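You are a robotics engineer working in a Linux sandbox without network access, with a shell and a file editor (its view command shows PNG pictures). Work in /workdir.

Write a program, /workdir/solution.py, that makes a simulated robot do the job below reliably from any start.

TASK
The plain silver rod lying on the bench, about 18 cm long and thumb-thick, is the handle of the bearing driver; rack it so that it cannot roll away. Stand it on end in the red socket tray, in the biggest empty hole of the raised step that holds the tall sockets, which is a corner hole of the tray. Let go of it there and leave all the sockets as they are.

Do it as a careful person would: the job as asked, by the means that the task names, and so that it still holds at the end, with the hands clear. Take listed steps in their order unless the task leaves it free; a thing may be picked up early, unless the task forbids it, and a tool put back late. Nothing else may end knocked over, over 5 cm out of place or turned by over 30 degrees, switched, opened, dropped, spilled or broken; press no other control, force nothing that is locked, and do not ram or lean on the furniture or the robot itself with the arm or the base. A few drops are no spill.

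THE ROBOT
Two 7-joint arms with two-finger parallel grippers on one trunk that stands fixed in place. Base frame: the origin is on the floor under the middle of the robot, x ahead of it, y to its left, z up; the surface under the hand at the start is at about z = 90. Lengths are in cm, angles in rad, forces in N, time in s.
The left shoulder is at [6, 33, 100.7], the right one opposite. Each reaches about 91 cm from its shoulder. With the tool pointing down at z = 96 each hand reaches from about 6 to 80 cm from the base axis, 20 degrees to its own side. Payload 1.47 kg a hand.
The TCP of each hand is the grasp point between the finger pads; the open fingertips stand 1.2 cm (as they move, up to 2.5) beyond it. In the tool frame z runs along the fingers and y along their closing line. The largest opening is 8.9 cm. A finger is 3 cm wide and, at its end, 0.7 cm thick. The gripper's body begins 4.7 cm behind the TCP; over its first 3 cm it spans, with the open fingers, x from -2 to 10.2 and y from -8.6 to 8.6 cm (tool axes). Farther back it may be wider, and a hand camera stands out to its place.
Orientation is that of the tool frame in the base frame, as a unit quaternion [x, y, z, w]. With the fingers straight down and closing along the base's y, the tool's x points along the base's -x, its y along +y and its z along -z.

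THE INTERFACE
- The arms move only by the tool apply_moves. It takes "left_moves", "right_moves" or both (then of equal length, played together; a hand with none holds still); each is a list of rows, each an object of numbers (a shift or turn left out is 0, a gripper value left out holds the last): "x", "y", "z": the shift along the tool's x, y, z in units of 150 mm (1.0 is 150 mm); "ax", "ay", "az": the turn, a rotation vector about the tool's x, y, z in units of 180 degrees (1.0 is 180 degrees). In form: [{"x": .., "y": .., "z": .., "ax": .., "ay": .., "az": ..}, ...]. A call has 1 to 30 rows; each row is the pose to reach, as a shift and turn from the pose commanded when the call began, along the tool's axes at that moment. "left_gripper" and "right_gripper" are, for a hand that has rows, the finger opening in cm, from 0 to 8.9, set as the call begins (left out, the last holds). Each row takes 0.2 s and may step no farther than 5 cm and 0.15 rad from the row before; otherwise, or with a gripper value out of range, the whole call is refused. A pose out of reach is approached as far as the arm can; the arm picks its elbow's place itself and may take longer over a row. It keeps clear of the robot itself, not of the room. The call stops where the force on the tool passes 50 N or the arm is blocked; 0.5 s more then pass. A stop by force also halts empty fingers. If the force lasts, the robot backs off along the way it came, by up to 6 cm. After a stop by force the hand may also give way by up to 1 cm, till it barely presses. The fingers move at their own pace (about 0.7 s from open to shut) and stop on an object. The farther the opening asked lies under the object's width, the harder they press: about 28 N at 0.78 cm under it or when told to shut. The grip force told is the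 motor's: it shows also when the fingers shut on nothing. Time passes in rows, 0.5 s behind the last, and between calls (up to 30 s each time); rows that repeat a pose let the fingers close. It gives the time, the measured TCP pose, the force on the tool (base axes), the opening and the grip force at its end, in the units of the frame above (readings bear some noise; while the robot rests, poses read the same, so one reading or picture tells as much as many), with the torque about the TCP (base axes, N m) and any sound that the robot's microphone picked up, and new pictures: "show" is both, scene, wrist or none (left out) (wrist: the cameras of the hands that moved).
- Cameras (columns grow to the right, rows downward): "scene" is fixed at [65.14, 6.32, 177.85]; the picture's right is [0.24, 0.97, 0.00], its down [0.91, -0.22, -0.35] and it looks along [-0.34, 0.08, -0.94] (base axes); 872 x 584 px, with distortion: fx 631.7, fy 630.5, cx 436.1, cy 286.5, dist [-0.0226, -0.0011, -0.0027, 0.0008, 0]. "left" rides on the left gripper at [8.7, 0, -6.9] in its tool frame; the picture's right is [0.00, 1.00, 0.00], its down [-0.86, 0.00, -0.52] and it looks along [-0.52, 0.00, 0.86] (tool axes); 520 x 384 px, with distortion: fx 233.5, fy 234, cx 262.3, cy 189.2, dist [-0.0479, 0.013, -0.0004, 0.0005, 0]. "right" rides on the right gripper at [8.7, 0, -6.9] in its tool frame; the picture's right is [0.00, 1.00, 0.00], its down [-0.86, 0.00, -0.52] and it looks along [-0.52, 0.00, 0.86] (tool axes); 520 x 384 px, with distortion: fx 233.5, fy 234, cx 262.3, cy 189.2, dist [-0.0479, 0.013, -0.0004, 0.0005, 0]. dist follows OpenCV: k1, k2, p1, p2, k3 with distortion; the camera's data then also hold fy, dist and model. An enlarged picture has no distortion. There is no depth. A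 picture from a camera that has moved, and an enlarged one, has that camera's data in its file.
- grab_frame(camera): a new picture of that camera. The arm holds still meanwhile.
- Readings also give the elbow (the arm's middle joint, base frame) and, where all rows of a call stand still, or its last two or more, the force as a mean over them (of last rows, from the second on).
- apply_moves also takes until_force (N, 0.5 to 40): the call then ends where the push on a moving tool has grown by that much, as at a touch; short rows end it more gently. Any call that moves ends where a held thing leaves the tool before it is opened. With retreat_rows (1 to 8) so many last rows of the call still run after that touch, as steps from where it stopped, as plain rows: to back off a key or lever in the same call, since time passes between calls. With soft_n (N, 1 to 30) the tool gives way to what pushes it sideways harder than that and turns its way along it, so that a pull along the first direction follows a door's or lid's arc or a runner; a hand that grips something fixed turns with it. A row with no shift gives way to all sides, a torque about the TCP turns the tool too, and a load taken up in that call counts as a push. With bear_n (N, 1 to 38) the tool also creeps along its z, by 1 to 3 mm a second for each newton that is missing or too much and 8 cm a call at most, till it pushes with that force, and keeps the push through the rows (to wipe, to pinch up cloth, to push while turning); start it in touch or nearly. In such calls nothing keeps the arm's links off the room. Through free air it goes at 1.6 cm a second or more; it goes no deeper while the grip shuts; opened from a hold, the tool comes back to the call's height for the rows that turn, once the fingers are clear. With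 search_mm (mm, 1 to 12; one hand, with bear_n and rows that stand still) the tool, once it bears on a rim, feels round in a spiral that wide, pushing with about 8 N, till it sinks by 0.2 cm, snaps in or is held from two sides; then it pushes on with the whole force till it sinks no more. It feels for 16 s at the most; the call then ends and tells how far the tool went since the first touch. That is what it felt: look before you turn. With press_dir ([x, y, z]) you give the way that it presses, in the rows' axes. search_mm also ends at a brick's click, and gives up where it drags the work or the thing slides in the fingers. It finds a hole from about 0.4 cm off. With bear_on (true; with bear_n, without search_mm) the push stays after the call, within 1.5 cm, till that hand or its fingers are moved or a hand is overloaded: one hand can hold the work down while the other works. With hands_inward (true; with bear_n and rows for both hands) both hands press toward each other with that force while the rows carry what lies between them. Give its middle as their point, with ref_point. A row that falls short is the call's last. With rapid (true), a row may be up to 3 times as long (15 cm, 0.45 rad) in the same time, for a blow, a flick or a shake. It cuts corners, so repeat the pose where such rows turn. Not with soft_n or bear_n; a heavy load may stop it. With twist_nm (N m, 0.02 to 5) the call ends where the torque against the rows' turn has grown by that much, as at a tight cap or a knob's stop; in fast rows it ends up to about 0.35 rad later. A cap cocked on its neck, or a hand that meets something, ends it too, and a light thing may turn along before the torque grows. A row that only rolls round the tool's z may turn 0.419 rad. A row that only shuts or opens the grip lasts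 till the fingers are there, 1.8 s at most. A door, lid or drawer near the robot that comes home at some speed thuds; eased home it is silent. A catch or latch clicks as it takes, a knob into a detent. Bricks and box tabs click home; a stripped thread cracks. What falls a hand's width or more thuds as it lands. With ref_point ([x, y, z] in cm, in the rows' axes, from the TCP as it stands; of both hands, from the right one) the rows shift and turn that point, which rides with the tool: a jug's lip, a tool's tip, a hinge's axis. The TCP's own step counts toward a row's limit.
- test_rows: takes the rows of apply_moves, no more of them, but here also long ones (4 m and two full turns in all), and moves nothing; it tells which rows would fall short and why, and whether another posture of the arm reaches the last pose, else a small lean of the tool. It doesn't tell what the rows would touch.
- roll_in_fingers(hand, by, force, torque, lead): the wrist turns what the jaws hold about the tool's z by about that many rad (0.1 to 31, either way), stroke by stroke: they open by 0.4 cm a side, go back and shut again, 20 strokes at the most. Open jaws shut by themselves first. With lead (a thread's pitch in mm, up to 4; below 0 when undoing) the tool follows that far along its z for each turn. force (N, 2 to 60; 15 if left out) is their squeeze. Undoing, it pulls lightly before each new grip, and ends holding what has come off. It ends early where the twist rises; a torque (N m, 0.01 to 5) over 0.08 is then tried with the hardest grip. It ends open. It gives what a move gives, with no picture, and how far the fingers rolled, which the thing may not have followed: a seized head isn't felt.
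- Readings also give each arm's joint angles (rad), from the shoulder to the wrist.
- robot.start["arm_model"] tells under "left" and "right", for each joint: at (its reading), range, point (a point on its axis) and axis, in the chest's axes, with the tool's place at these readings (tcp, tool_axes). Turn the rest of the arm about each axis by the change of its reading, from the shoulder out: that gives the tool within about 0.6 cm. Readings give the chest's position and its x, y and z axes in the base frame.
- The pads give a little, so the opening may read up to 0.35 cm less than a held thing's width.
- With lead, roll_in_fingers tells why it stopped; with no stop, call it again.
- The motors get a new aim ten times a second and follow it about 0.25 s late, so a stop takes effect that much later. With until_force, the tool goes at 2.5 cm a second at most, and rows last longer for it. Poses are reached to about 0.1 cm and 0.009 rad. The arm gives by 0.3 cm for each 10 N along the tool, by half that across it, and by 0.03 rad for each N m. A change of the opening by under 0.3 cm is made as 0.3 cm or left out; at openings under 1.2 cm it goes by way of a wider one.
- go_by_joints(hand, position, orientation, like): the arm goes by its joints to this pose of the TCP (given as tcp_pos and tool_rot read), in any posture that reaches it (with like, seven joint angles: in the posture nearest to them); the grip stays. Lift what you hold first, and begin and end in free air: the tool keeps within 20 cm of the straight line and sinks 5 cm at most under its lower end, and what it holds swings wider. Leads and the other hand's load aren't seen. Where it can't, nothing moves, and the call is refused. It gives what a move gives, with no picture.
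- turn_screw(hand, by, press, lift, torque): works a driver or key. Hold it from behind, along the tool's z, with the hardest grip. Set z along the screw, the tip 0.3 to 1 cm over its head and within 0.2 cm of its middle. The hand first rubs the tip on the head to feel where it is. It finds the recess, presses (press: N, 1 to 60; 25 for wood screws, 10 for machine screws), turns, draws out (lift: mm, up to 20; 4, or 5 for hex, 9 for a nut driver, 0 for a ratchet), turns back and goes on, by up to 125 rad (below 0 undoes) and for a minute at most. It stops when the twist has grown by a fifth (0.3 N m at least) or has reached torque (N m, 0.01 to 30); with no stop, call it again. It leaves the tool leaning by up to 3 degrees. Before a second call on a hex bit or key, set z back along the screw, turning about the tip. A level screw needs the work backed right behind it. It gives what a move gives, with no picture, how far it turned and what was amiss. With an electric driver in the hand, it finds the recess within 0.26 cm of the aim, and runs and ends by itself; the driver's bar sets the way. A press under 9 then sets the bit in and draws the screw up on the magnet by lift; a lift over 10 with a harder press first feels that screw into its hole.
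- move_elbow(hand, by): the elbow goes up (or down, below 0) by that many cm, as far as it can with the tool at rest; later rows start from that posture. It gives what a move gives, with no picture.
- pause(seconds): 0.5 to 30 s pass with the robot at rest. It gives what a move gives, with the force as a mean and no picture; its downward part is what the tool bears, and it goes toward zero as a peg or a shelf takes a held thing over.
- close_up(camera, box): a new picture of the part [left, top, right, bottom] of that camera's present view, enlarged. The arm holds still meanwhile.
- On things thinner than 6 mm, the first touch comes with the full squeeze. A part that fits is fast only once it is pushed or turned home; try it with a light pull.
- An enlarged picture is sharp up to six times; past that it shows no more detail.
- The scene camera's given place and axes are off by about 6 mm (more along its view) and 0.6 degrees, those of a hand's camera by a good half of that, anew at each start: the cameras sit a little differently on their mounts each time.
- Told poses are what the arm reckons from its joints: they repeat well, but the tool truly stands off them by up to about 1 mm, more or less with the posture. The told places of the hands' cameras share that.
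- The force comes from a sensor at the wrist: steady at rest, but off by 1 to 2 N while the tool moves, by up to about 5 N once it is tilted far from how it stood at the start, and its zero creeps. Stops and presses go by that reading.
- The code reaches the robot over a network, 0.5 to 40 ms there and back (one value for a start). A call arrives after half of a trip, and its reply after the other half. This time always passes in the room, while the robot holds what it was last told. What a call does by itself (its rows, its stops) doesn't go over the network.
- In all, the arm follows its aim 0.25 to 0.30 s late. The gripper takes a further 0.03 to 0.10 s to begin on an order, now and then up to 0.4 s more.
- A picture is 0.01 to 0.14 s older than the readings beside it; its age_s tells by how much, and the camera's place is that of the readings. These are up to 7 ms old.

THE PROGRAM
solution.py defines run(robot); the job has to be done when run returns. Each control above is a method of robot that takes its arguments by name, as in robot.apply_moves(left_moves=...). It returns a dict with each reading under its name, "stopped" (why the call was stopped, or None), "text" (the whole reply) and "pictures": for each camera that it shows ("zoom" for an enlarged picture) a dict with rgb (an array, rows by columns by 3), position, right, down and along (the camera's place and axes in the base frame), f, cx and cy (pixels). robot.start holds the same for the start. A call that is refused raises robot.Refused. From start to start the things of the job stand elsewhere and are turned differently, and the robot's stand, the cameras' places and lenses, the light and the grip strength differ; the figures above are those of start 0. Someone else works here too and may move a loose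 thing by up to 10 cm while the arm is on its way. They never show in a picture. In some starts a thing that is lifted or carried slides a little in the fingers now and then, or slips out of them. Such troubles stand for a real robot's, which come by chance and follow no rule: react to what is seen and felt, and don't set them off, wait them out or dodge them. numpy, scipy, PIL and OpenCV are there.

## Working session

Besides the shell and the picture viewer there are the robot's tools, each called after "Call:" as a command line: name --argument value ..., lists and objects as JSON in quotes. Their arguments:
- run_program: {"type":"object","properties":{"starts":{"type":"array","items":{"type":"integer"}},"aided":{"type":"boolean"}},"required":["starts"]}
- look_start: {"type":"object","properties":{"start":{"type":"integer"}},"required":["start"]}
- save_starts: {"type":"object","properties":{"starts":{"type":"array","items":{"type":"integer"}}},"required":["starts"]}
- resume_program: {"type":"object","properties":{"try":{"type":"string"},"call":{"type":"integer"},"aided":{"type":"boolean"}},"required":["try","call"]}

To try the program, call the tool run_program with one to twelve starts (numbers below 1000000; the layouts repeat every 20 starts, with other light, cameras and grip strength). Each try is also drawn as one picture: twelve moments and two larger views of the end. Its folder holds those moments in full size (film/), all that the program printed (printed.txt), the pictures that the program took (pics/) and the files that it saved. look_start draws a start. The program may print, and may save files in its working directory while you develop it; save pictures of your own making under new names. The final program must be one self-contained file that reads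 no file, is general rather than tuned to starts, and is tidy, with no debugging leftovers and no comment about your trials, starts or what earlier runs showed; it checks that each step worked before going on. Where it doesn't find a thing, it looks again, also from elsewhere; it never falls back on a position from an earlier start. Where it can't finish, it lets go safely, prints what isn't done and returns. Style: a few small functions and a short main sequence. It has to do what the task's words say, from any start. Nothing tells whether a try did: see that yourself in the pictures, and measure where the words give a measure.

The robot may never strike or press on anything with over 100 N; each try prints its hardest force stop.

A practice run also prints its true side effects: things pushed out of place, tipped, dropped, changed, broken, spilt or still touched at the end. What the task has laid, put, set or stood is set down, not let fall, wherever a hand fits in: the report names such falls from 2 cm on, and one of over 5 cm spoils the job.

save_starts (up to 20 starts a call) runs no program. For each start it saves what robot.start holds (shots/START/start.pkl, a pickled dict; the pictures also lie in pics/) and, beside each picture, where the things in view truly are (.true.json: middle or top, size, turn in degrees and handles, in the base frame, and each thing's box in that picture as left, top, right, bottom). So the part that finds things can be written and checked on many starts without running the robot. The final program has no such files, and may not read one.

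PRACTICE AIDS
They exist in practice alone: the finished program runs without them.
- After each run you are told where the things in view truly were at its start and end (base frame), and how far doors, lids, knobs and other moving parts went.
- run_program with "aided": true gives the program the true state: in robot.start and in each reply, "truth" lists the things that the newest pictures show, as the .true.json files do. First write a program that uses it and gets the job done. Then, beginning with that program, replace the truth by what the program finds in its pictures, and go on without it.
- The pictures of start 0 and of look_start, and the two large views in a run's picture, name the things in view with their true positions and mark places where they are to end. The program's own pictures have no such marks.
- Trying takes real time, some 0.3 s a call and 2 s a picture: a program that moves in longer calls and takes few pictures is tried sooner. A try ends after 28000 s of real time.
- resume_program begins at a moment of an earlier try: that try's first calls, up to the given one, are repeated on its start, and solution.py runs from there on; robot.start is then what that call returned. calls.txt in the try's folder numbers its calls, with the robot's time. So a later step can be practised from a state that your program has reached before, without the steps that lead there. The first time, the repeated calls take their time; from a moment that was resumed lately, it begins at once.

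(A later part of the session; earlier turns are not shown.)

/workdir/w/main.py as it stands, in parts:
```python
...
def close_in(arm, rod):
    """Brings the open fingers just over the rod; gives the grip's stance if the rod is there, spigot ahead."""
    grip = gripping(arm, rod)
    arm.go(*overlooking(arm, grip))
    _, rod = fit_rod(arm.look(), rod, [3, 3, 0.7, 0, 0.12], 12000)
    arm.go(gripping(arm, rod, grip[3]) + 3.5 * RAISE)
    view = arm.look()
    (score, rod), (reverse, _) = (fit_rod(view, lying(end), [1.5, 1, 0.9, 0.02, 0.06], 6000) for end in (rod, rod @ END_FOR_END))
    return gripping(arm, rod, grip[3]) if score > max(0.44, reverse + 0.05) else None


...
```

```bash
cd /workdir && cat runs/012_start7/log.txt | cut -c1-260; ls runs/012_start7 runs/012_start7/pics
```

```text
   1.2 #1 right 1 {'right_gripper': 5.5} [37.18, -12.37, 116.03] F [-0.1, 0.2, 0.0] w 5.48 0.0  [49.5, 6.8, 91.2] 
   6.6 #2 right 24 {} [33.06, -38.2, 119.2] F [0.0, 0.2, -0.2] w 5.48 0.0  [49.5, 6.8, 91.2] 
   8.5 #3 right 6 {} [31.98, -45.05, 120.01] F [-0.2, 0.1, -0.2] w 5.48 0.1  [49.5, 6.8, 91.2] 
   9.4 #4 left 1 {'left_gripper': 5.5} [34.47, 18.42, 120.74] F [-0.1, 0.1, -0.1] w 5.48 0.1  [49.5, 6.8, 91.2] 
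  14.8 #5 left 24 {} [32.49, 39.57, 120.17] F [0.0, -0.1, -0.2] w 5.48 0.0  [49.5, 6.8, 91.2] 
  16.6 #6 left 6 {} [32.03, 44.95, 120.03] F [0.0, -0.2, 0.0] w 5.48 0.1  [49.5, 6.8, 91.2] 
  16.6 #7 grab_frame {'camera': 'scene'} ([49.5, 6.8, 91.2], 39.0, 0)
  16.6        search [(605.86, [67.0, 7.0]), (588.59, [72.0, 39.0]), (574.36, [64.0, -5.0])]
  16.6        fit_tray 0.41 [67.07  7.66 94.59] yaw 75.0 rise 0.3 moved [ 0.56 -0.16  0.79]
  16.6        fit_tray 0.25 [71.71 39.13 93.56] yaw -103.5 rise -0.3 moved [-0.21 -0.05 -0.24]
  16.6        fit_tray 0.10 [64.59 -3.41 91.88] yaw 75.3 rise -0.5 moved [ 1.81 -0.43 -1.92]
  16.6 #8 grab_frame {'camera': 'scene'} ([49.5, 6.8, 91.2], 39.0, 0)
  16.6        search [(0.48, [48.0, 7.0]), (0.22, [43.0, 2.0]), (0.18, [55.0, -51.0])]
  16.6 #9 close_up {'camera': 'scene', 'box': [387, 258, 514, 476]} ([49.5, 6.8, 91.2], 39.0, 0)
  16.6        fit_rod 0.45 [49.08  6.76 91.07] yaw 40.7 rise 0.0 moved [ 0.35 -0.52 -0.12]
  16.6        fit_rod 0.39 [49.2   6.72 91.79] yaw -143.6 rise 0.0 moved [-0.42  0.63  0.6 ]
  16.6 #10 test left every row is in reach
  24.1 #11 left 13 {} [49.61, 7.27, 100.87] F [-0.2, 0.1, 0.0] w 5.48 0.1  [49.5, 6.8, 91.2] 
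  24.1 #12 grab_frame {'camera': 'left'} ([49.5, 6.8, 91.2], 39.0, 0)
  24.1        fit_rod 0.55 [49.51  6.93 91.12] yaw 39.3 rise 0.0 moved [ 0.44 -0.15 -0.07]
  25.6 #13 left 3 {} [50.3, 7.57, 96.48] F [0.8, -0.4, -0.5] w 5.48 0.2  [54.4, 11.4, 91.2] 
  25.6 #14 grab_frame {'camera': 'left'} ([54.4, 11.4, 91.2], 39.0, 13)
  25.6        fit_rod 0.32 [49.97  7.96 90.62] yaw 39.8 rise 0.9 moved [ 1.01  0.51 -0.57]
  25.6        fit_rod 0.28 [50.03  7.92 90.41] yaw -139.3 rise -1.1 moved [-1.03 -0.44 -0.78]
  26.6 #15 left 1 {'left_gripper': 5.5} [50.28, 7.56, 96.47] F [0.3, -0.5, -0.5] w 5.48 0.1  [54.4, 11.4, 91.2] 
  29.9 #16 left 14 {} [32.08, 44.97, 120.2] F [-0.2, -0.4, -0.3] w 5.48 0.1  [54.4, 11.4, 91.2] 
  29.9 #17 test left every row is in reach
  35.3 #18 left 24 {} [46.18, 7.57, 106.11] F [-0.4, -0.3, 0.5] w 5.48 0.0  [54.4, 11.4, 91.2] 
  36.3 #19 left 2 {} [48.33, 6.07, 100.94] F [-0.3, 0.2, 0.6] w 5.48 0.0  [54.4, 11.4, 91.2] 
  36.3 #20 grab_frame {'camera': 'left'} ([54.4, 11.4, 91.2], 39.0, 13)
  36.3        fit_rod 0.33 [50.62  8.12 90.49] yaw -139.8 rise 0.0 moved [-2.05 -0.03 -0.7 ]
  37.6 #21 left 3 {} [49.84, 7.55, 96.45] F [-0.6, 0.1, 0.6] w 5.48 0.0  [54.4, 11.4, 91.2] 
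  37.6 #22 grab_frame {'camera': 'left'} ([54.4, 11.4, 91.2], 39.0, 13)
  37.6        fit_rod 0.34 [50.37  7.92 90.83] yaw -139.7 rise 0.5 moved [ 0.31 -0.   -0.36]
  37.6        fit_rod 0.43 [51.77  9.08 90.9 ] yaw 39.1 rise -0.7 moved [ 1.5  -0.   -0.29]
  38.5 #23 left 1 {'left_gripper': 5.5} [49.82, 7.55, 96.45] F [-0.6, 0.4, 0.8] w 5.48 0.1  [54.4, 11.4, 91.2] 
  43.9 #24 left 24 {} [34.1, 39.23, 118.05] F [0.1, -0.5, -0.2] w 5.48 0.1  [54.4, 11.4, 91.2] 
  45.3 #25 left 4 {} [31.92, 45.04, 120.06] F [-0.1, -0.1, 0.1] w 5.48 0.2  [54.4, 11.4, 91.2] 
  45.3 PRINT Setback: the rod is no longer where it was seen.
  45.3 #26 grab_frame {'camera': 'scene'} ([54.4, 11.4, 91.2], 39.0, 13)
  45.3        search [(612.9, [67.0, 7.0]), (594.98, [72.0, 39.0]), (581.4, [64.0, -5.0])]
  45.3        fit_tray 0.41 [67.06  7.66 94.55] yaw 75.0 rise 0.5 moved [ 0.55 -0.15  0.75]
  45.3        fit_tray 0.26 [71.67 39.14 93.61] yaw -103.4 rise -0.2 moved [-0.21 -0.1  -0.19]
  45.3        fit_tray 0.10 [64.67 -3.41 91.83] yaw 75.5 rise -0.5 moved [ 1.83 -0.51 -1.97]
  45.3 #27 grab_frame {'camera': 'scene'} ([54.4, 11.4, 91.2], 39.0, 13)
  45.3        search [(0.48, [53.0, 11.0]), (0.26, [47.0, 7.0]), (0.18, [55.0, -51.0])]
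  45.3 #28 close_up {'camera': 'scene', 'box': [397, 309, 527, 537]} ([54.4, 11.4, 91.2], 39.0, 13)
  45.3        fit_rod 0.54 [53.97 11.35 90.81] yaw 41.1 rise 0.0 moved [ 0.75 -0.63 -0.38]
  45.3        fit_rod 0.44 [54.   11.3  91.53] yaw -143.6 rise 0.0 moved [-0.73  0.69  0.34]
  45.3 #29 test left every row is in reach
  52.1 #30 left 13 {} [54.86, 12.02, 100.91] F [-0.5, -0.2, 0.2] w 5.48 0.1  [54.4, 11.4, 91.2] 
  52.1 #31 grab_frame {'camera': 'left'} ([54.4, 11.4, 91.2], 39.0, 13)
  52.1        fit_rod 0.56 [54.37 11.52 90.96] yaw 39.3 rise 0.0 moved [ 0.41 -0.13 -0.23]
  53.5 #32 left 3 {} [55.16, 12.07, 96.54] F [0.5, -0.9, -0.1] w 5.48 0.0  [54.4, 11.4, 91.2] 
  53.5 #33 grab_frame {'camera': 'left'} ([54.4, 11.4, 91.2], 39.0, 13)
  53.5        fit_rod 0.64 [54.28 11.49 90.92] yaw 39.5 rise -0.5 moved [-0.09  0.04 -0.27]
  53.5        fit_rod 0.44 [54.57 11.74 90.45] yaw -142.4 rise 0.5 moved [-0.3  -0.05 -0.74]
  55.9 #34 left 8 {'until_force': 6} [55.0, 12.23, 92.78] F [0.2, -1.1, -0.4] w 5.48 0.1  [54.4, 11.4, 91.2] 
  57.0 #35 left 1 {'left_gripper': 0} [55.04, 12.21, 92.91] F [-0.6, -0.7, 2.2] w 2.31 28.1  [54.2, 11.6, 91.2] 
  57.0 #36 grab_frame {'camera': 'left'} ([54.2, 11.6, 91.2], 40.0, 15)
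  57.0        fit_rod 0.60 [54.13 11.73 91.09] yaw 39.8 rise 0.1 moved [-0.01  0.22 -0.07]
  58.2 #38 grab_frame {'camera': 'left'} ([54.2, 11.6, 91.2], 40.0, 15)
  58.2        fit_rod 0.60 [54.16 11.73 91.13] yaw 39.8 rise -0.0 moved [ 0.02 -0.02  0.04]
  58.2        follow 0.40 0.61 0.38 0.38 0.42 0.41 held [-0.49  0.2  -1.98] 15.0 foot [47.09  5.84 91.13] rise -0.0
  62.5 #39 left 17 {} [49.11, -2.19, 97.97] F [0.0, -0.1, -2.0] w 2.31 28.1  [48.6, -1.8, 96.0] 
  65.8 #40 left 12 {} [52.52, 3.2, 104.94] F [-0.1, 1.5, -1.7] w 2.31 27.5  [54.2, 2.6, 103.8] 
  66.8 #42 grab_frame {'camera': 'left'} ([54.3, 2.6, 103.9], -106.0, 90)
  66.8        fit_rod 0.56 [ 54.41   2.75 103.92] yaw -139.3 rise 89.3 moved [-0.08  0.13 -0.11]
  66.8        follow 0.34 0.55 0.30 0.32 0.30 0.34 held [-0.54  0.33 -2.11] 15.4 foot [54.49  2.82 94.72] rise 89.3
  66.8        fit_tray 0.51 [67.71  7.34 93.99] yaw 74.1 rise -0.4 moved [-0.14 -0.7   0.19]
  66.8        fit_tray 0.51 [67.64  7.33 94.08] yaw 73.8 rise -0.8 moved [-0.17 -0.64  0.28]
  74.6 #43 left 15 {'until_force': 4} [65.76, 7.71, 105.2] F [-0.2, 1.4, -2.2] w 2.31 28.0  [67.5, 7.2, 103.6] 
  75.7 #45 grab_frame {'camera': 'left'} ([67.5, 7.2, 103.6], -46.0, 90)
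  75.7        fit_rod 0.41 [ 67.5    7.32 103.95] yaw -46.2 rise 89.8 moved [-0.15 -0.03  0.11]
  75.7        follow 0.38 0.59 0.54 0.39 0.43 0.43 held [-1.22  0.24 -1.97] 13.6 foot [66.95  7.42 94.29] rise 87.8
  75.7        fit_tray 0.23 [67.79  7.43 94.01] yaw 74.1 rise 0.2 moved [ 0.1  -0.05  0.02]
  79.5 #46 left 14 {'until_force': 5} [66.26, 7.91, 101.17] F [0.5, 0.9, 0.2] w 2.31 27.9 stopped in row 14 (left hand): the force on the tool changed by as muc [68.0, 7.3, 99.6] 
  80.5 #48 grab_frame {'camera': 'left'} ([68.0, 7.3, 99.6], 171.0, 92)
  80.5        fit_rod 0.61 [67.95  7.48 99.5 ] yaw 164.4 rise 89.1 moved [-0.03 -0.   -0.1 ]
  80.5        follow 0.38 0.64 0.59 0.41 0.41 0.40 held [-1.23  0.24 -2.08] 14.0 foot [68.09  7.44 90.3 ] rise 89.1
  82.0 #49 left 1 {'left_gripper': 5.5} [66.25, 7.91, 101.17] F [0.2, 1.3, 0.4] w 5.48 0.1  [68.4, 7.3, 99.6] 
  83.6 #50 left 5 {} [57.92, 11.32, 105.14] F [0.3, 1.4, 0.5] w 5.48 0.0  [68.3, 7.3, 99.6] 
  83.6 #51 grab_frame {'camera': 'left'} ([68.3, 7.3, 99.6], -33.0, 90)
  83.6        fit_rod 0.60 [68.7   7.22 99.66] yaw 157.4 rise 86.6 moved [ 0.15  0.05 -0.79]
  83.6 PRINT Done: the rod stands in the corner hole of the red tray.
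  84.5 #52 left 1 {'left_gripper': 5.5} [57.97, 11.3, 105.16] F [0.1, 1.4, 0.5] w 5.48 0.0  [68.3, 7.3, 99.6] 
  90.3 #53 left 15 {} [32.03, 44.98, 119.99] F [-0.1, 0.2, 0.1] w 5.48 0.2  [68.3, 7.3, 99.6] 
runs/012_start7:
calls.txt
data.pkl
film
film.png
log.txt
pics
printed.txt
solution.py

runs/012_start7/pics:
000_left.json
000_left.png
000_right.json
000_right.png
000_scene.json
000_scene.png
009_scene.json
009_scene.png
010_scene.json
010_scene.png
011_zoom.json
011_zoom.png
014_left.json
014_left.png
017_left.json
017_left.png
024_left.json
024_left.png
026_left.json
026_left.png
031_scene.json
031_scene.png
032_scene.json
032_scene.png
033_zoom.json
033_zoom.png
036_left.json
036_left.png
039_left.json
039_left.png
042_left.json
042_left.png
044_left.json
044_left.png
049_left.json
049_left.png
053_left.json
053_left.png
057_left.json
057_left.png
060_left.json
060_left.png
```

```bash
cd /workdir && cat runs/012_start3/log.txt | cut -c1-220 | head -90
```

```text
   1.0 #1 right 1 {'right_gripper': 5.5} [38.27, -8.37, 111.92] F [0.0, 0.0, 0.0] w 5.48 0.2  [53.4, 9.4, 91.2] 
   6.4 #2 right 24 {} [33.23, -37.39, 118.36] F [0.3, 0.2, -0.1] w 5.48 0.0  [53.4, 9.4, 91.2] 
   8.1 #3 right 6 {} [31.98, -45.05, 119.96] F [0.2, 0.2, -0.1] w 5.48 0.1  [53.4, 9.4, 91.2] 
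   9.2 #4 left 1 {'left_gripper': 5.5} [34.03, 19.46, 119.11] F [0.1, 0.1, -0.2] w 5.48 0.0  [53.4, 9.4, 91.2] 
  14.6 #5 left 24 {} [32.36, 39.75, 119.79] F [-0.4, 0.2, 0.0] w 5.48 0.0  [53.4, 9.4, 91.2] 
  16.3 #6 left 6 {} [32.03, 44.99, 120.05] F [0.2, 0.5, 0.0] w 5.48 0.1  [53.4, 9.4, 91.2] 
  16.3 #7 grab_frame {'camera': 'scene'} ([53.4, 9.4, 91.2], 124.0, 0)
  16.3        search [(717.73, [67.0, 8.0]), (692.98, [72.0, 40.0]), (686.07, [64.0, -4.0])]
  16.3        fit_tray 0.46 [67.66  8.97 95.13] yaw 74.8 rise 0.2 moved [ 0.77 -0.11  1.33]
  16.3        fit_tray 0.30 [72.41 40.28 95.08] yaw -104.0 rise -0.4 moved [-0.29  0.05  1.28]
  16.3        fit_tray 0.10 [64.94 -2.32 92.58] yaw 75.6 rise -0.6 moved [ 1.76 -0.2  -1.22]
  16.3 #8 grab_frame {'camera': 'scene'} ([53.4, 9.4, 91.2], 124.0, 0)
  16.3        search [(0.47, [53.0, 11.0]), (0.26, [-1.0, 27.0]), (0.24, [49.0, 18.0])]
  16.3 #9 close_up {'camera': 'scene', 'box': [331, 329, 570, 474]} ([53.4, 9.4, 91.2], 124.0, 0)
  16.3        fit_rod 0.55 [53.45 10.98 91.23] yaw 124.4 rise 0.0 moved [-0.05 -0.38  0.04]
  16.3        fit_rod 0.42 [53.7  11.02 91.28] yaw -57.8 rise 0.0 moved [0.15 0.61 0.09]
  16.3 #10 test left every row is in reach
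  23.2 #11 left 17 {} [52.84, 11.77, 100.85] F [-0.2, 0.1, -0.3] w 5.48 0.1  [53.4, 9.4, 91.2] 
  23.2 #12 grab_frame {'camera': 'left'} ([53.4, 9.4, 91.2], 124.0, 0)
  23.2        fit_rod 0.48 [52.69  9.52 91.36] yaw 124.4 rise 0.0 moved [-0.77  1.45  0.17]
  24.6 #13 left 3 {} [52.19, 10.36, 96.55] F [-0.1, 0.3, 0.0] w 5.48 0.0  [56.2, 4.1, 91.2] 
  24.6 #14 grab_frame {'camera': 'left'} ([56.2, 4.1, 91.2], 124.0, 16)
  24.6        fit_rod 0.30 [52.05  9.54 90.65] yaw 122.6 rise 0.8 moved [ 0.38  0.52 -0.54]
  24.6        fit_rod 0.38 [52.29  9.05 91.  ] yaw -58.1 rise 0.0 moved [ 0.16 -0.59 -0.19]
  25.5 #15 left 1 {'left_gripper': 5.5} [52.16, 10.34, 96.51] F [0.2, 0.4, 0.2] w 5.48 0.0  [56.2, 4.1, 91.2] 
  29.8 #16 left 19 {} [31.96, 45.06, 119.81] F [0.4, -0.1, -0.3] w 5.48 0.0  [56.2, 4.1, 91.2] 
  29.8 #17 test left every row is in reach
  33.5 #18 left 15 {} [54.13, 10.26, 100.9] F [-0.6, 0.3, -0.1] w 5.48 0.2  [56.2, 4.1, 91.2] 
  33.5 #19 grab_frame {'camera': 'left'} ([56.2, 4.1, 91.2], 124.0, 16)
  33.5        fit_rod 0.22 [54.74  8.22 91.06] yaw -58.7 rise 0.0 moved [ 3.   -0.49 -0.13]
  34.8 #20 left 3 {} [55.37, 7.47, 96.52] F [-0.4, 0.6, 0.1] w 5.48 0.0  [56.2, 4.1, 91.2] 
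  34.8 #21 grab_frame {'camera': 'left'} ([56.2, 4.1, 91.2], 124.0, 16)
  34.8        fit_rod 0.30 [54.59  7.47 90.32] yaw -58.6 rise 1.1 moved [ 0.57 -0.52 -0.87]
  34.8        fit_rod 0.37 [55.17  6.73 90.44] yaw 123.7 rise -1.1 moved [-1.5   0.4  -0.75]
  35.8 #22 left 1 {'left_gripper': 5.5} [55.33, 7.43, 96.48] F [-0.3, 0.4, 0.0] w 5.48 0.0  [56.2, 4.1, 91.2] 
  39.5 #23 left 16 {} [31.88, 44.89, 120.02] F [0.1, 0.1, -0.4] w 5.48 0.1  [56.2, 4.1, 91.2] 
  39.5 PRINT Setback: the rod is no longer where it was seen.
  39.5 #24 grab_frame {'camera': 'scene'} ([56.2, 4.1, 91.2], 124.0, 16)
  39.5        search [(724.67, [67.0, 8.0]), (700.57, [72.0, 40.0]), (693.18, [64.0, -4.0])]
  39.5        fit_tray 0.46 [67.65  8.96 95.05] yaw 74.7 rise -0.1 moved [ 0.76 -0.11  1.25]
  39.5        fit_tray 0.31 [72.44 40.27 94.6 ] yaw -104.0 rise 0.2 moved [-0.3   0.08  0.8 ]
  39.5        fit_tray 0.10 [64.89 -2.36 92.32] yaw 75.3 rise -0.6 moved [ 1.7  -0.17 -1.48]
  39.5 #25 grab_frame {'camera': 'scene'} ([56.2, 4.1, 91.2], 124.0, 16)
  39.5        search [(0.44, [56.0, 6.0]), (0.28, [-1.0, 27.0]), (0.2, [60.0, -0.0])]
  39.5 #26 close_up {'camera': 'scene', 'box': [283, 322, 519, 455]} ([56.2, 4.1, 91.2], 124.0, 16)
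  39.5        fit_rod 0.49 [56.29  5.73 91.03] yaw 122.0 rise 0.0 moved [-0.52 -0.41 -0.16]
  39.5        fit_rod 0.37 [56.48  5.77 91.4 ] yaw -56.6 rise 0.0 moved [0.6  0.59 0.21]
  39.5 #27 test left every row is in reach
  47.0 #28 left 17 {} [55.67, 6.55, 100.82] F [-0.1, 0.0, 0.1] w 5.48 0.0  [56.2, 4.1, 91.2] 
  47.0 #29 grab_frame {'camera': 'left'} ([56.2, 4.1, 91.2], 124.0, 16)
  47.0        fit_rod 0.53 [55.5   4.25 91.29] yaw 123.7 rise 0.0 moved [-0.84  1.45  0.1 ]
  48.3 #30 left 3 {} [54.95, 5.08, 96.43] F [-0.3, 0.4, -0.6] w 5.48 0.1  [56.2, 4.1, 91.2] 
  48.3 #31 grab_frame {'camera': 'left'} ([56.2, 4.1, 91.2], 124.0, 16)
  48.3        fit_rod 0.61 [55.48  4.25 91.14] yaw 123.7 rise -0.3 moved [ 0.02  0.02 -0.05]
  48.3        fit_rod 0.57 [56.31  2.99 91.33] yaw -56.2 rise -0.6 moved [ 1.5  -0.02  0.14]
  49.3 #32 left 1 {'left_gripper': 5.5} [54.96, 5.1, 96.38] F [0.1, 0.2, -0.1] w 5.48 0.1  [56.2, 4.1, 91.2] 
  53.4 #33 left 18 {} [32.03, 45.16, 119.98] F [0.0, 0.2, 0.1] w 5.48 0.0  [56.2, 4.1, 91.2] 
  53.4 #34 test left every row is in reach
  57.1 #35 left 15 {} [57.04, 5.1, 100.7] F [-0.3, 0.4, 0.0] w 5.48 0.1  [56.2, 4.1, 91.2] 
  57.1 #36 grab_frame {'camera': 'left'} ([56.2, 4.1, 91.2], 124.0, 16)
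  57.1        fit_rod 0.37 [57.1   4.51 91.08] yaw -57.3 rise 0.0 moved [ 1.47  0.04 -0.11]
  58.6 #37 left 3 {} [57.67, 3.65, 96.49] F [0.1, 0.0, 0.1] w 5.48 0.0  [56.2, 4.1, 91.2] 
  58.6 #38 grab_frame {'camera': 'left'} ([56.2, 4.1, 91.2], 124.0, 16)
  58.6        fit_rod 0.38 [56.35  4.72 90.31] yaw -58.0 rise -0.7 moved [-0.58 -0.51 -0.88]
  58.6        fit_rod 0.66 [56.74  4.3  91.31] yaw 123.6 rise 0.6 moved [0.02 0.42 0.12]
  59.5 #39 left 1 {'left_gripper': 5.5} [57.66, 3.66, 96.51] F [0.2, 0.1, 0.1] w 5.48 0.0  [56.2, 4.1, 91.2] 
  63.2 #40 left 16 {} [31.88, 44.95, 119.94] F [-0.5, 0.2, 0.3] w 5.48 0.1  [56.2, 4.1, 91.2] 
  63.2 PRINT Setback: the rod is no longer where it was seen.
  63.2 #41 grab_frame {'camera': 'scene'} ([56.2, 4.1, 91.2], 124.0, 16)
  63.2        search [(725.28, [67.0, 8.0]), (701.67, [72.0, 40.0]), (693.78, [64.0, -4.0])]
  63.2        fit_tray 0.47 [67.65  8.96 95.04] yaw 74.6 rise -0.5 moved [ 0.75 -0.1   1.24]
  63.2        fit_tray 0.31 [72.43 40.3  94.51] yaw -104.0 rise 0.6 moved [-0.32  0.06  0.71]
  63.2        fit_tray 0.10 [64.93 -2.31 92.55] yaw 75.6 rise -0.6 moved [ 1.76 -0.19 -1.25]
  63.2 #42 grab_frame {'camera': 'scene'} ([56.2, 4.1, 91.2], 124.0, 16)
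  63.2        search [(0.44, [55.0, 6.0]), (0.29, [-1.0, 27.0]), (0.2, [60.0, -0.0])]
  63.2 #43 close_up {'camera': 'scene', 'box': [285, 317, 525, 460]} ([56.2, 4.1, 91.2], 124.0, 16)
  63.2        fit_rod 0.52 [56.27  5.73 91.  ] yaw 122.1 rise 0.0 moved [-0.89 -0.48 -0.19]
  63.2        fit_rod 0.40 [56.53  5.83 91.49] yaw -57.6 rise 0.0 moved [0.94 0.76 0.3 ]
  63.2 #44 test left every row is in reach
  70.3 #45 left 17 {} [55.63, 6.56, 100.55] F [0.1, 0.3, 0.2] w 5.48 0.1  [56.2, 4.1, 91.2] 
  70.3 #46 grab_frame {'camera': 'left'} ([56.2, 4.1, 91.2], 124.0, 16)
  70.3        fit_rod 0.53 [55.49  4.26 91.29] yaw 123.9 rise 0.0 moved [-0.84  1.44  0.1 ]
  71.7 #47 left 3 {} [54.93, 5.16, 96.57] F [-0.4, 0.7, -0.1] w 5.48 0.0  [56.2, 4.1, 91.2] 
  71.7 #48 grab_frame {'camera': 'left'} ([56.2, 4.1, 91.2], 124.0, 16)
  71.7        fit_rod 0.62 [55.5   4.25 91.18] yaw 123.8 rise -0.2 moved [-0.01 -0.   -0.01]
  71.7        fit_rod 0.56 [56.32  3.01 91.41] yaw -56.2 rise -0.7 moved [ 1.5  -0.01  0.22]
  74.0 #49 left 8 {'until_force': 6} [54.99, 5.06, 92.89] F [-0.3, 0.1, 0.2] w 5.48 0.0  [56.2, 4.1, 91.2] 
  75.1 #50 left 1 {'left_gripper': 0} [55.0, 5.05, 92.93] F [-0.6, 1.2, 1.5] w 2.32 28.2  [55.8, 3.8, 91.2] 
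  75.1 #51 grab_frame {'camera': 'left'} ([55.8, 3.8, 91.2], 124.0, 15)
  75.1        fit_rod 0.55 [55.04  3.94 91.29] yaw 123.9 rise 0.5 moved [0.07 0.58 0.1 ]
```

```bash
cd /workdir && sed -i 's/score > max(0.44, reverse + 0.05)/score > max(0.44, reverse)/' w/main.py && cat w/main.py w/devtail.py > solution.py && grep -n "max(0.44" solution.py
```

```text
383:    return gripping(arm, rod, grip[3]) if score > max(0.44, reverse) else None
```

Call:
run_program --starts '[1,6,8,10,11,12,14,17,18]' --aided true

```text
start 1: the program ran to its end; ended at 61 s after 37 calls; force stops 0; side effects: none; picture: runs/013_start1/film.png
truly, at the start (base frame, cm): driver handle middle [53.0, 3.6, 91.2], turned 105.0 degrees; red tray back row 1 hole top [72.7, 2.3, 90.4], turned -105.0 degrees; short socket middle [70.4, 8.4, 91.7], turned -107.0 degrees; short socket middle [69.9, 6.4, 91.7], turned -131.0 degrees; short socket middle [71.0, 10.5, 91.7], turned -139.0 degrees; short socket middle [69.3, 4.4, 91.7], turned -111.0 degrees; short socket middle [71.8, 12.6, 91.8], turned -35.0 degrees; short socket middle [72.5, 15.0, 91.8], turned -109.0 degrees; short socket middle [73.3, 17.6, 91.8], turned -105.0 degrees
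truly, at the end (base frame, cm): driver handle middle [72.8, 2.5, 99.6], turned -17.0 degrees; red tray back row 1 hole top [72.7, 2.3, 90.4], turned -105.0 degrees
truly, parts that move: tester hex turns from 0 (shut) to 60 (open) degrees: 0 at the start, 0 to 0 on the way, 0 at the end; red peak pointer turns from 0 (shut) to 62 (open) degrees: 0 at the start, 0 to 0 on the way, 0 at the end
Done: the rod stands in the corner hole of the red tray.

start 6: the program ran to its end; ended at 58 s after 34 calls; force stops 0; side effects: none; picture: runs/013_start6/film.png
truly, at the start (base frame, cm): driver handle middle [56.1, -14.4, 91.2], turned 67.0 degrees; red tray back row 1 hole top [72.7, 2.3, 90.4], turned -105.0 degrees; short socket middle [69.3, 4.4, 91.7], turned -111.0 degrees; short socket middle [69.9, 6.4, 91.7], turned -131.0 degrees; short socket middle [70.4, 8.4, 91.7], turned -107.0 degrees; short socket middle [71.0, 10.5, 91.7], turned -139.0 degrees; short socket middle [71.8, 12.6, 91.8], turned -35.0 degrees; short socket middle [72.5, 15.0, 91.8], turned -109.0 degrees
truly, at the end (base frame, cm): driver handle middle [72.7, 2.3, 99.6], turned -17.0 degrees; red tray back row 1 hole top [72.7, 2.3, 90.4], turned -105.0 degrees; tester hex middle [55.2, -58.9, 95.0], turned to 0.0 degrees (shut 0.0, open 60.0); red peak pointer middle [59.8, -56.7, 94.6], turned to 0.0 degrees (shut 0.0, open 62.0)
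truly, parts that move: tester hex turns from 0 (shut) to 60 (open) degrees: 0 at the start, 0 to 0 on the way, 0 at the end; red peak pointer turns from 0 (shut) to 62 (open) degrees: 0 at the start, 0 to 0 on the way, 0 at the end
Done: the rod stands in the corner hole of the red tray.

start 8: the program ran to its end; ended at 87 s after 57 calls; force stops 0; side effects: none; picture: runs/013_start8/film.png
truly, at the start (base frame, cm): driver handle middle [36.0, 3.7, 91.2], turned 4.0 degrees; red tray back row 1 hole top [62.7, 7.3, 90.4], turned -105.0 degrees; short socket middle [60.4, 13.4, 91.7], turned -107.0 degrees; short socket middle [59.9, 11.4, 91.7], turned -131.0 degrees; short socket middle [59.3, 9.4, 91.7], turned -111.0 degrees; short socket middle [61.0, 15.5, 91.7], turned -139.0 degrees; short socket middle [61.8, 17.6, 91.8], turned -35.0 degrees; short socket middle [62.5, 20.0, 91.8], turned -109.0 degrees; short socket middle [63.3, 22.6, 91.8], turned -105.0 degrees; short socket middle [64.1, 25.4, 91.8], turned -103.0 degrees; deep socket middle [66.9, 20.8, 93.5], turned -85.0 degrees; socket tray middle [65.4, 23.2, 91.9], turned -105.0 degrees; small drive adapter middle [68.7, 0.5, 91.7], turned -64.0 degrees; deep socket middle [67.8, 23.5, 93.5], turned -113.0 degrees; large drive adapter middle [69.3, 2.5, 92.2], turned -62.0 degrees; deep socket middle [68.7, 26.2, 93.5], turned -83.0 degrees
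truly, at the end (base frame, cm): driver handle middle [62.7, 7.2, 99.6], turned -33.0 degrees; red tray back row 1 hole top [62.7, 7.3, 90.4], turned -105.0 degrees; tester hex middle [45.2, -53.9, 95.0], turned to 0.0 degrees (shut 0.0, open 60.0); red peak pointer middle [49.8, -51.7, 94.6], turned to 0.0 degrees (shut 0.0, open 62.0)
truly, parts that move: tester hex turns from 0 (shut) to 60 (open) degrees: 0 at the start, 0 to 0 on the way, 0 at the end; red peak pointer turns from 0 (shut) to 62 (open) degrees: 0 at the start, 0 to 0 on the way, 0 at the end
Setback: the rod is no longer where it was seen.
Done: the rod stands in the corner hole of the red tray.

start 10: the program ran to its end; ended at 58 s after 34 calls; force stops 0; side effects: none; picture: runs/013_start10/film.png
truly, at the start (base frame, cm): driver handle middle [46.5, -22.8, 91.2], turned -5.0 degrees; red tray back row 1 hole top [72.7, 7.3, 90.4], turned -105.0 degrees; short socket middle [69.3, 9.4, 91.7], turned -111.0 degrees; short socket middle [69.9, 11.4, 91.7], turned -131.0 degrees; short socket middle [70.4, 13.4, 91.7], turned -107.0 degrees; short socket middle [71.0, 15.5, 91.7], turned -139.0 degrees; short socket middle [71.8, 17.6, 91.8], turned -35.0 degrees; tester hex middle [55.2, -53.9, 95.0], turned to 0.0 degrees (shut 0.0, open 60.0); short socket middle [72.5, 20.0, 91.8], turned -109.0 degrees
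truly, at the end (base frame, cm): driver handle middle [72.8, 7.3, 99.6], turned -9.0 degrees; red tray back row 1 hole top [72.7, 7.3, 90.4], turned -105.0 degrees; tester hex middle [55.2, -53.9, 95.0], turned to 0.0 degrees (shut 0.0, open 60.0); red peak pointer middle [59.8, -51.7, 94.6], turned to 0.0 degrees (shut 0.0, open 62.0)
truly, parts that move: tester hex turns from 0 (shut) to 60 (open) degrees: 0 at the start, 0 to 0 on the way, 0 at the end; red peak pointer turns from 0 (shut) to 62 (open) degrees: 0 at the start, 0 to 0 on the way, 0 at the end
Done: the rod stands in the corner hole of the red tray.

start 11: the program ran to its end; ended at 149 s after 110 calls; force stops 0; side effects: none; picture: runs/013_start11/film.png
truly, at the start (base frame, cm): driver handle middle [52.8, -21.5, 91.2], turned -113.0 degrees; red tray back row 1 hole top [67.7, 12.3, 90.4], turned -105.0 degrees; short socket middle [64.3, 14.4, 91.7], turned -111.0 degrees; short socket middle [64.9, 16.4, 91.7], turned -131.0 degrees; short socket middle [65.4, 18.4, 91.7], turned -107.0 degrees; short socket middle [66.0, 20.5, 91.7], turned -139.0 degrees; tester hex middle [50.3, -48.9, 95.0], turned to 0.0 degrees (shut 0.0, open 60.0); short socket middle [66.8, 22.6, 91.8], turned -35.0 degrees; red peak pointer middle [54.8, -46.7, 94.6], turned to 0.0 degrees (shut 0.0, open 62.0); short socket middle [67.5, 25.0, 91.8], turned -109.0 degrees; short socket middle [68.3, 27.6, 91.8], turned -105.0 degrees; short socket middle [69.1, 30.4, 91.8], turned -103.0 degrees; deep socket middle [71.9, 25.8, 93.5], turned -85.0 degrees; socket tray middle [70.4, 28.2, 91.9], turned -105.0 degrees; deep socket middle [72.8, 28.5, 93.5], turned -113.0 degrees
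truly, at the end (base frame, cm): driver handle middle [67.7, 12.5, 99.6], turned 0.0 degrees; red tray back row 1 hole top [67.7, 12.3, 90.4], turned -105.0 degrees; tester hex middle [50.3, -48.9, 95.0], turned to 0.0 degrees (shut 0.0, open 60.0); red peak pointer middle [54.8, -46.7, 94.6], turned to 0.0 degrees (shut 0.0, open 62.0)
truly, parts that move: tester hex turns from 0 (shut) to 60 (open) degrees: 0 at the start, 0 to 0 on the way, 0 at the end; red peak pointer turns from 0 (shut) to 62 (open) degrees: 0 at the start, 0 to 0 on the way, 0 at the end; parts scale tare button slides from 0 (shut) to 2 (open) mm: -0 at the start, -0 to -0 on the way, -0 at the end
Setback: the rod is no longer where it was seen.
Setback: stopped in row 17 (right hand): the held thing left the tool; the commanded pose is now the measured one.
Setback: stopped in row 7 (left hand): the held thing left the tool; the commanded pose is now the measured one.
Setback: stopped in row 7 (left hand): the held thing left the tool; the commanded pose is now the measured one.
Done: the rod stands in the corner hole of the red tray.

start 12: the program ran to its end; ended at 63 s after 37 calls; force stops 0; side effects: none; picture: runs/013_start12/film.png
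truly, at the start (base frame, cm): driver handle middle [41.9, 7.3, 91.2], turned 99.0 degrees; red tray back row 1 hole top [72.7, 7.3, 90.4], turned -105.0 degrees; short socket middle [71.0, 15.5, 91.7], turned -139.0 degrees; short socket middle [70.4, 13.4, 91.7], turned -107.0 degrees; short socket middle [71.8, 17.6, 91.8], turned -35.0 degrees; short socket middle [72.5, 20.0, 91.8], turned -109.0 degrees; short socket middle [69.9, 11.4, 91.7], turned -131.0 degrees; short socket middle [69.3, 9.4, 91.7], turned -111.0 degrees; short socket middle [73.3, 22.6, 91.8], turned -105.0 degrees; short socket middle [74.1, 25.4, 91.8], turned -103.0 degrees; socket tray middle [75.4, 23.2, 91.9], turned -105.0 degrees; deep socket middle [76.9, 20.8, 93.5], turned -85.0 degrees; deep socket middle [77.8, 23.5, 93.5], turned -113.0 degrees; deep socket middle [78.6, 26.2, 93.5], turned -83.0 degrees; deep socket middle [79.4, 28.6, 93.5], turned 65.0 degrees
truly, at the end (base frame, cm): driver handle middle [72.7, 7.4, 99.6], turned -17.0 degrees; red tray back row 1 hole top [72.7, 7.3, 90.4], turned -105.0 degrees; tester hex middle [55.3, -53.8, 95.0], turned to 0.0 degrees (shut 0.0, open 60.0); red peak pointer middle [59.8, -51.7, 94.6], turned to 0.0 degrees (shut 0.0, open 62.0)
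truly, parts that move: tester hex turns from 0 (shut) to 60 (open) degrees: 0 at the start, 0 to 0 on the way, 0 at the end; red peak pointer turns from 0 (shut) to 62 (open) degrees: 0 at the start, 0 to 0 on the way, 0 at the end
Done: the rod stands in the corner hole of the red tray.

start 14: the program ran to its end; ended at 154 s after 106 calls; force stops 0; side effects: none; picture: runs/013_start14/film.png
truly, at the start (base frame, cm): driver handle middle [42.4, -17.3, 91.2], turned 110.0 degrees; red tray back row 1 hole top [62.7, 7.3, 90.4], turned -105.0 degrees; short socket middle [59.3, 9.4, 91.7], turned -111.0 degrees; short socket middle [59.9, 11.4, 91.7], turned -131.0 degrees; short socket middle [60.4, 13.4, 91.7], turned -107.0 degrees; short socket middle [61.0, 15.5, 91.7], turned -139.0 degrees; short socket middle [61.8, 17.6, 91.8], turned -35.0 degrees; short socket middle [62.5, 20.0, 91.8], turned -109.0 degrees; short socket middle [63.3, 22.6, 91.8], turned -105.0 degrees; deep socket middle [66.9, 20.8, 93.5], turned -85.0 degrees; short socket middle [64.1, 25.4, 91.8], turned -103.0 degrees; socket tray middle [65.4, 23.2, 91.9], turned -105.0 degrees; deep socket middle [67.8, 23.5, 93.5], turned -113.0 degrees; large drive adapter middle [69.3, 2.5, 92.2], turned -62.0 degrees; small drive adapter middle [68.7, 0.5, 91.7], turned -64.0 degrees; deep socket middle [68.7, 26.2, 93.5], turned -83.0 degrees
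truly, at the end (base frame, cm): driver handle middle [62.7, 7.2, 99.6], turned 13.0 degrees; red tray back row 1 hole top [62.7, 7.3, 90.4], turned -105.0 degrees; tester hex middle [45.2, -53.9, 95.0], turned to 0.0 degrees (shut 0.0, open 60.0); red peak pointer middle [49.8, -51.7, 94.6], turned to 0.0 degrees (shut 0.0, open 62.0)
truly, parts that move: tester hex turns from 0 (shut) to 60 (open) degrees: 0 at the start, 0 to 0 on the way, 0 at the end; red peak pointer turns from 0 (shut) to 62 (open) degrees: 0 at the start, 0 to 0 on the way, 0 at the end
Setback: stopped in row 7 (right hand): the held thing left the tool; the commanded pose is now the measured one.
Setback: the rod is no longer where it was seen.
Setback: stopped in row 8 (right hand): the held thing left the tool; the commanded pose is now the measured one.
Setback: stopped in row 6 (right hand): the held thing left the tool; the commanded pose is now the measured one.
Done: the rod stands in the corner hole of the red tray.

start 17: the program ran to its end; ended at 177 s after 125 calls; force stops 0; side effects: none; picture: runs/013_start17/film.png
truly, at the start (base frame, cm): driver handle middle [46.4, 15.9, 91.2], turned -131.0 degrees; red tray back row 1 hole top [72.7, 12.3, 90.4], turned -105.0 degrees; short socket middle [72.5, 25.0, 91.8], turned -109.0 degrees; short socket middle [73.3, 27.6, 91.8], turned -105.0 degrees; short socket middle [71.8, 22.6, 91.8], turned -35.0 degrees; short socket middle [74.1, 30.4, 91.8], turned -103.0 degrees; short socket middle [71.0, 20.5, 91.7], turned -139.0 degrees; short socket middle [70.4, 18.4, 91.7], turned -107.0 degrees; short socket middle [69.9, 16.4, 91.7], turned -131.0 degrees; short socket middle [69.3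, 14.4, 91.7], turned -111.0 degrees; socket tray middle [75.4, 28.2, 91.9], turned -105.0 degrees; deep socket middle [76.9, 25.8, 93.5], turned -85.0 degrees; deep socket middle [77.8, 28.5, 93.5], turned -113.0 degrees; deep socket middle [78.7, 31.2, 93.5], turned -83.0 degrees; deep socket middle [79.4, 33.6, 93.5], turned 65.0 degrees; deep socket middle [80.2, 35.8, 93.5], turned 25.0 degrees
truly, at the end (base frame, cm): driver handle middle [72.6, 12.2, 99.6], turned -17.0 degrees; red tray back row 1 hole top [72.7, 12.3, 90.4], turned -105.0 degrees; tester hex middle [55.3, -48.9, 95.0], turned to 0.0 degrees (shut 0.0, open 60.0); red peak pointer middle [59.8, -46.7, 94.6], turned to 0.0 degrees (shut 0.0, open 62.0)
truly, parts that move: tester hex turns from 0 (shut) to 60 (open) degrees: 0 at the start, 0 to 0 on the way, 0 at the end; red peak pointer turns from 0 (shut) to 62 (open) degrees: 0 at the start, 0 to 0 on the way, 0 at the end
Setback: stopped in row 7 (left hand): the held thing left the tool; the commanded pose is now the measured one.
Setback: stopped in row 5 (right hand): the held thing left the tool; the commanded pose is now the measured one.
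Setback: stopped in row 5 (right hand): the held thing left the tool; the commanded pose is now the measured one.
Setback: stopped in row 5 (right hand): the held thing left the tool; the commanded pose is now the measured one.
Setback: stopped in row 9 (right hand): the held thing left the tool; the commanded pose is now the measured one.
Done: the rod stands in the corner hole of the red tray.

start 18: the program ran to its end; ended at 84 s after 56 calls; force stops 0; side effects: none; picture: runs/013_start18/film.png
truly, at the start (base frame, cm): driver handle middle [40.6, -12.2, 91.2], turned 66.0 degrees; red tray back row 1 hole top [67.7, 2.3, 90.4], turned -105.0 degrees; short socket middle [64.3, 4.4, 91.7], turned -111.0 degrees; short socket middle [64.9, 6.4, 91.7], turned -131.0 degrees; short socket middle [65.4, 8.4, 91.7], turned -107.0 degrees; short socket middle [66.0, 10.5, 91.7], turned -139.0 degrees; short socket middle [66.8, 12.6, 91.8], turned -35.0 degrees; short socket middle [67.5, 15.0, 91.8], turned -109.0 degrees; short socket middle [68.3, 17.6, 91.8], turned -105.0 degrees; short socket middle [69.1, 20.4, 91.8], turned -103.0 degrees; deep socket middle [71.9, 15.8, 93.5], turned -85.0 degrees; socket tray middle [70.4, 18.2, 91.9], turned -105.0 degrees; deep socket middle [72.8, 18.5, 93.5], turned -113.0 degrees; deep socket middle [73.7, 21.2, 93.5], turned -83.0 degrees; deep socket middle [74.4, 23.6, 93.5], turned 65.0 degrees; large drive adapter middle [74.3, -2.5, 92.2], turned -62.0 degrees
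truly, at the end (base frame, cm): driver handle middle [67.9, 2.2, 99.6], turned -39.0 degrees; red tray back row 1 hole top [67.7, 2.3, 90.4], turned -105.0 degrees; tester hex middle [50.2, -58.9, 95.0], turned to 0.0 degrees (shut 0.0, open 60.0); red peak pointer middle [54.8, -56.7, 94.6], turned to 0.0 degrees (shut 0.0, open 62.0)
truly, parts that move: tester hex turns from 0 (shut) to 60 (open) degrees: 0 at the start, 0 to 0 on the way, 0 at the end; red peak pointer turns from 0 (shut) to 62 (open) degrees: 0 at the start, 0 to 0 on the way, 0 at the end
Setback: the rod is no longer where it was seen.
Done: the rod stands in the corner hole of the red tray.
```

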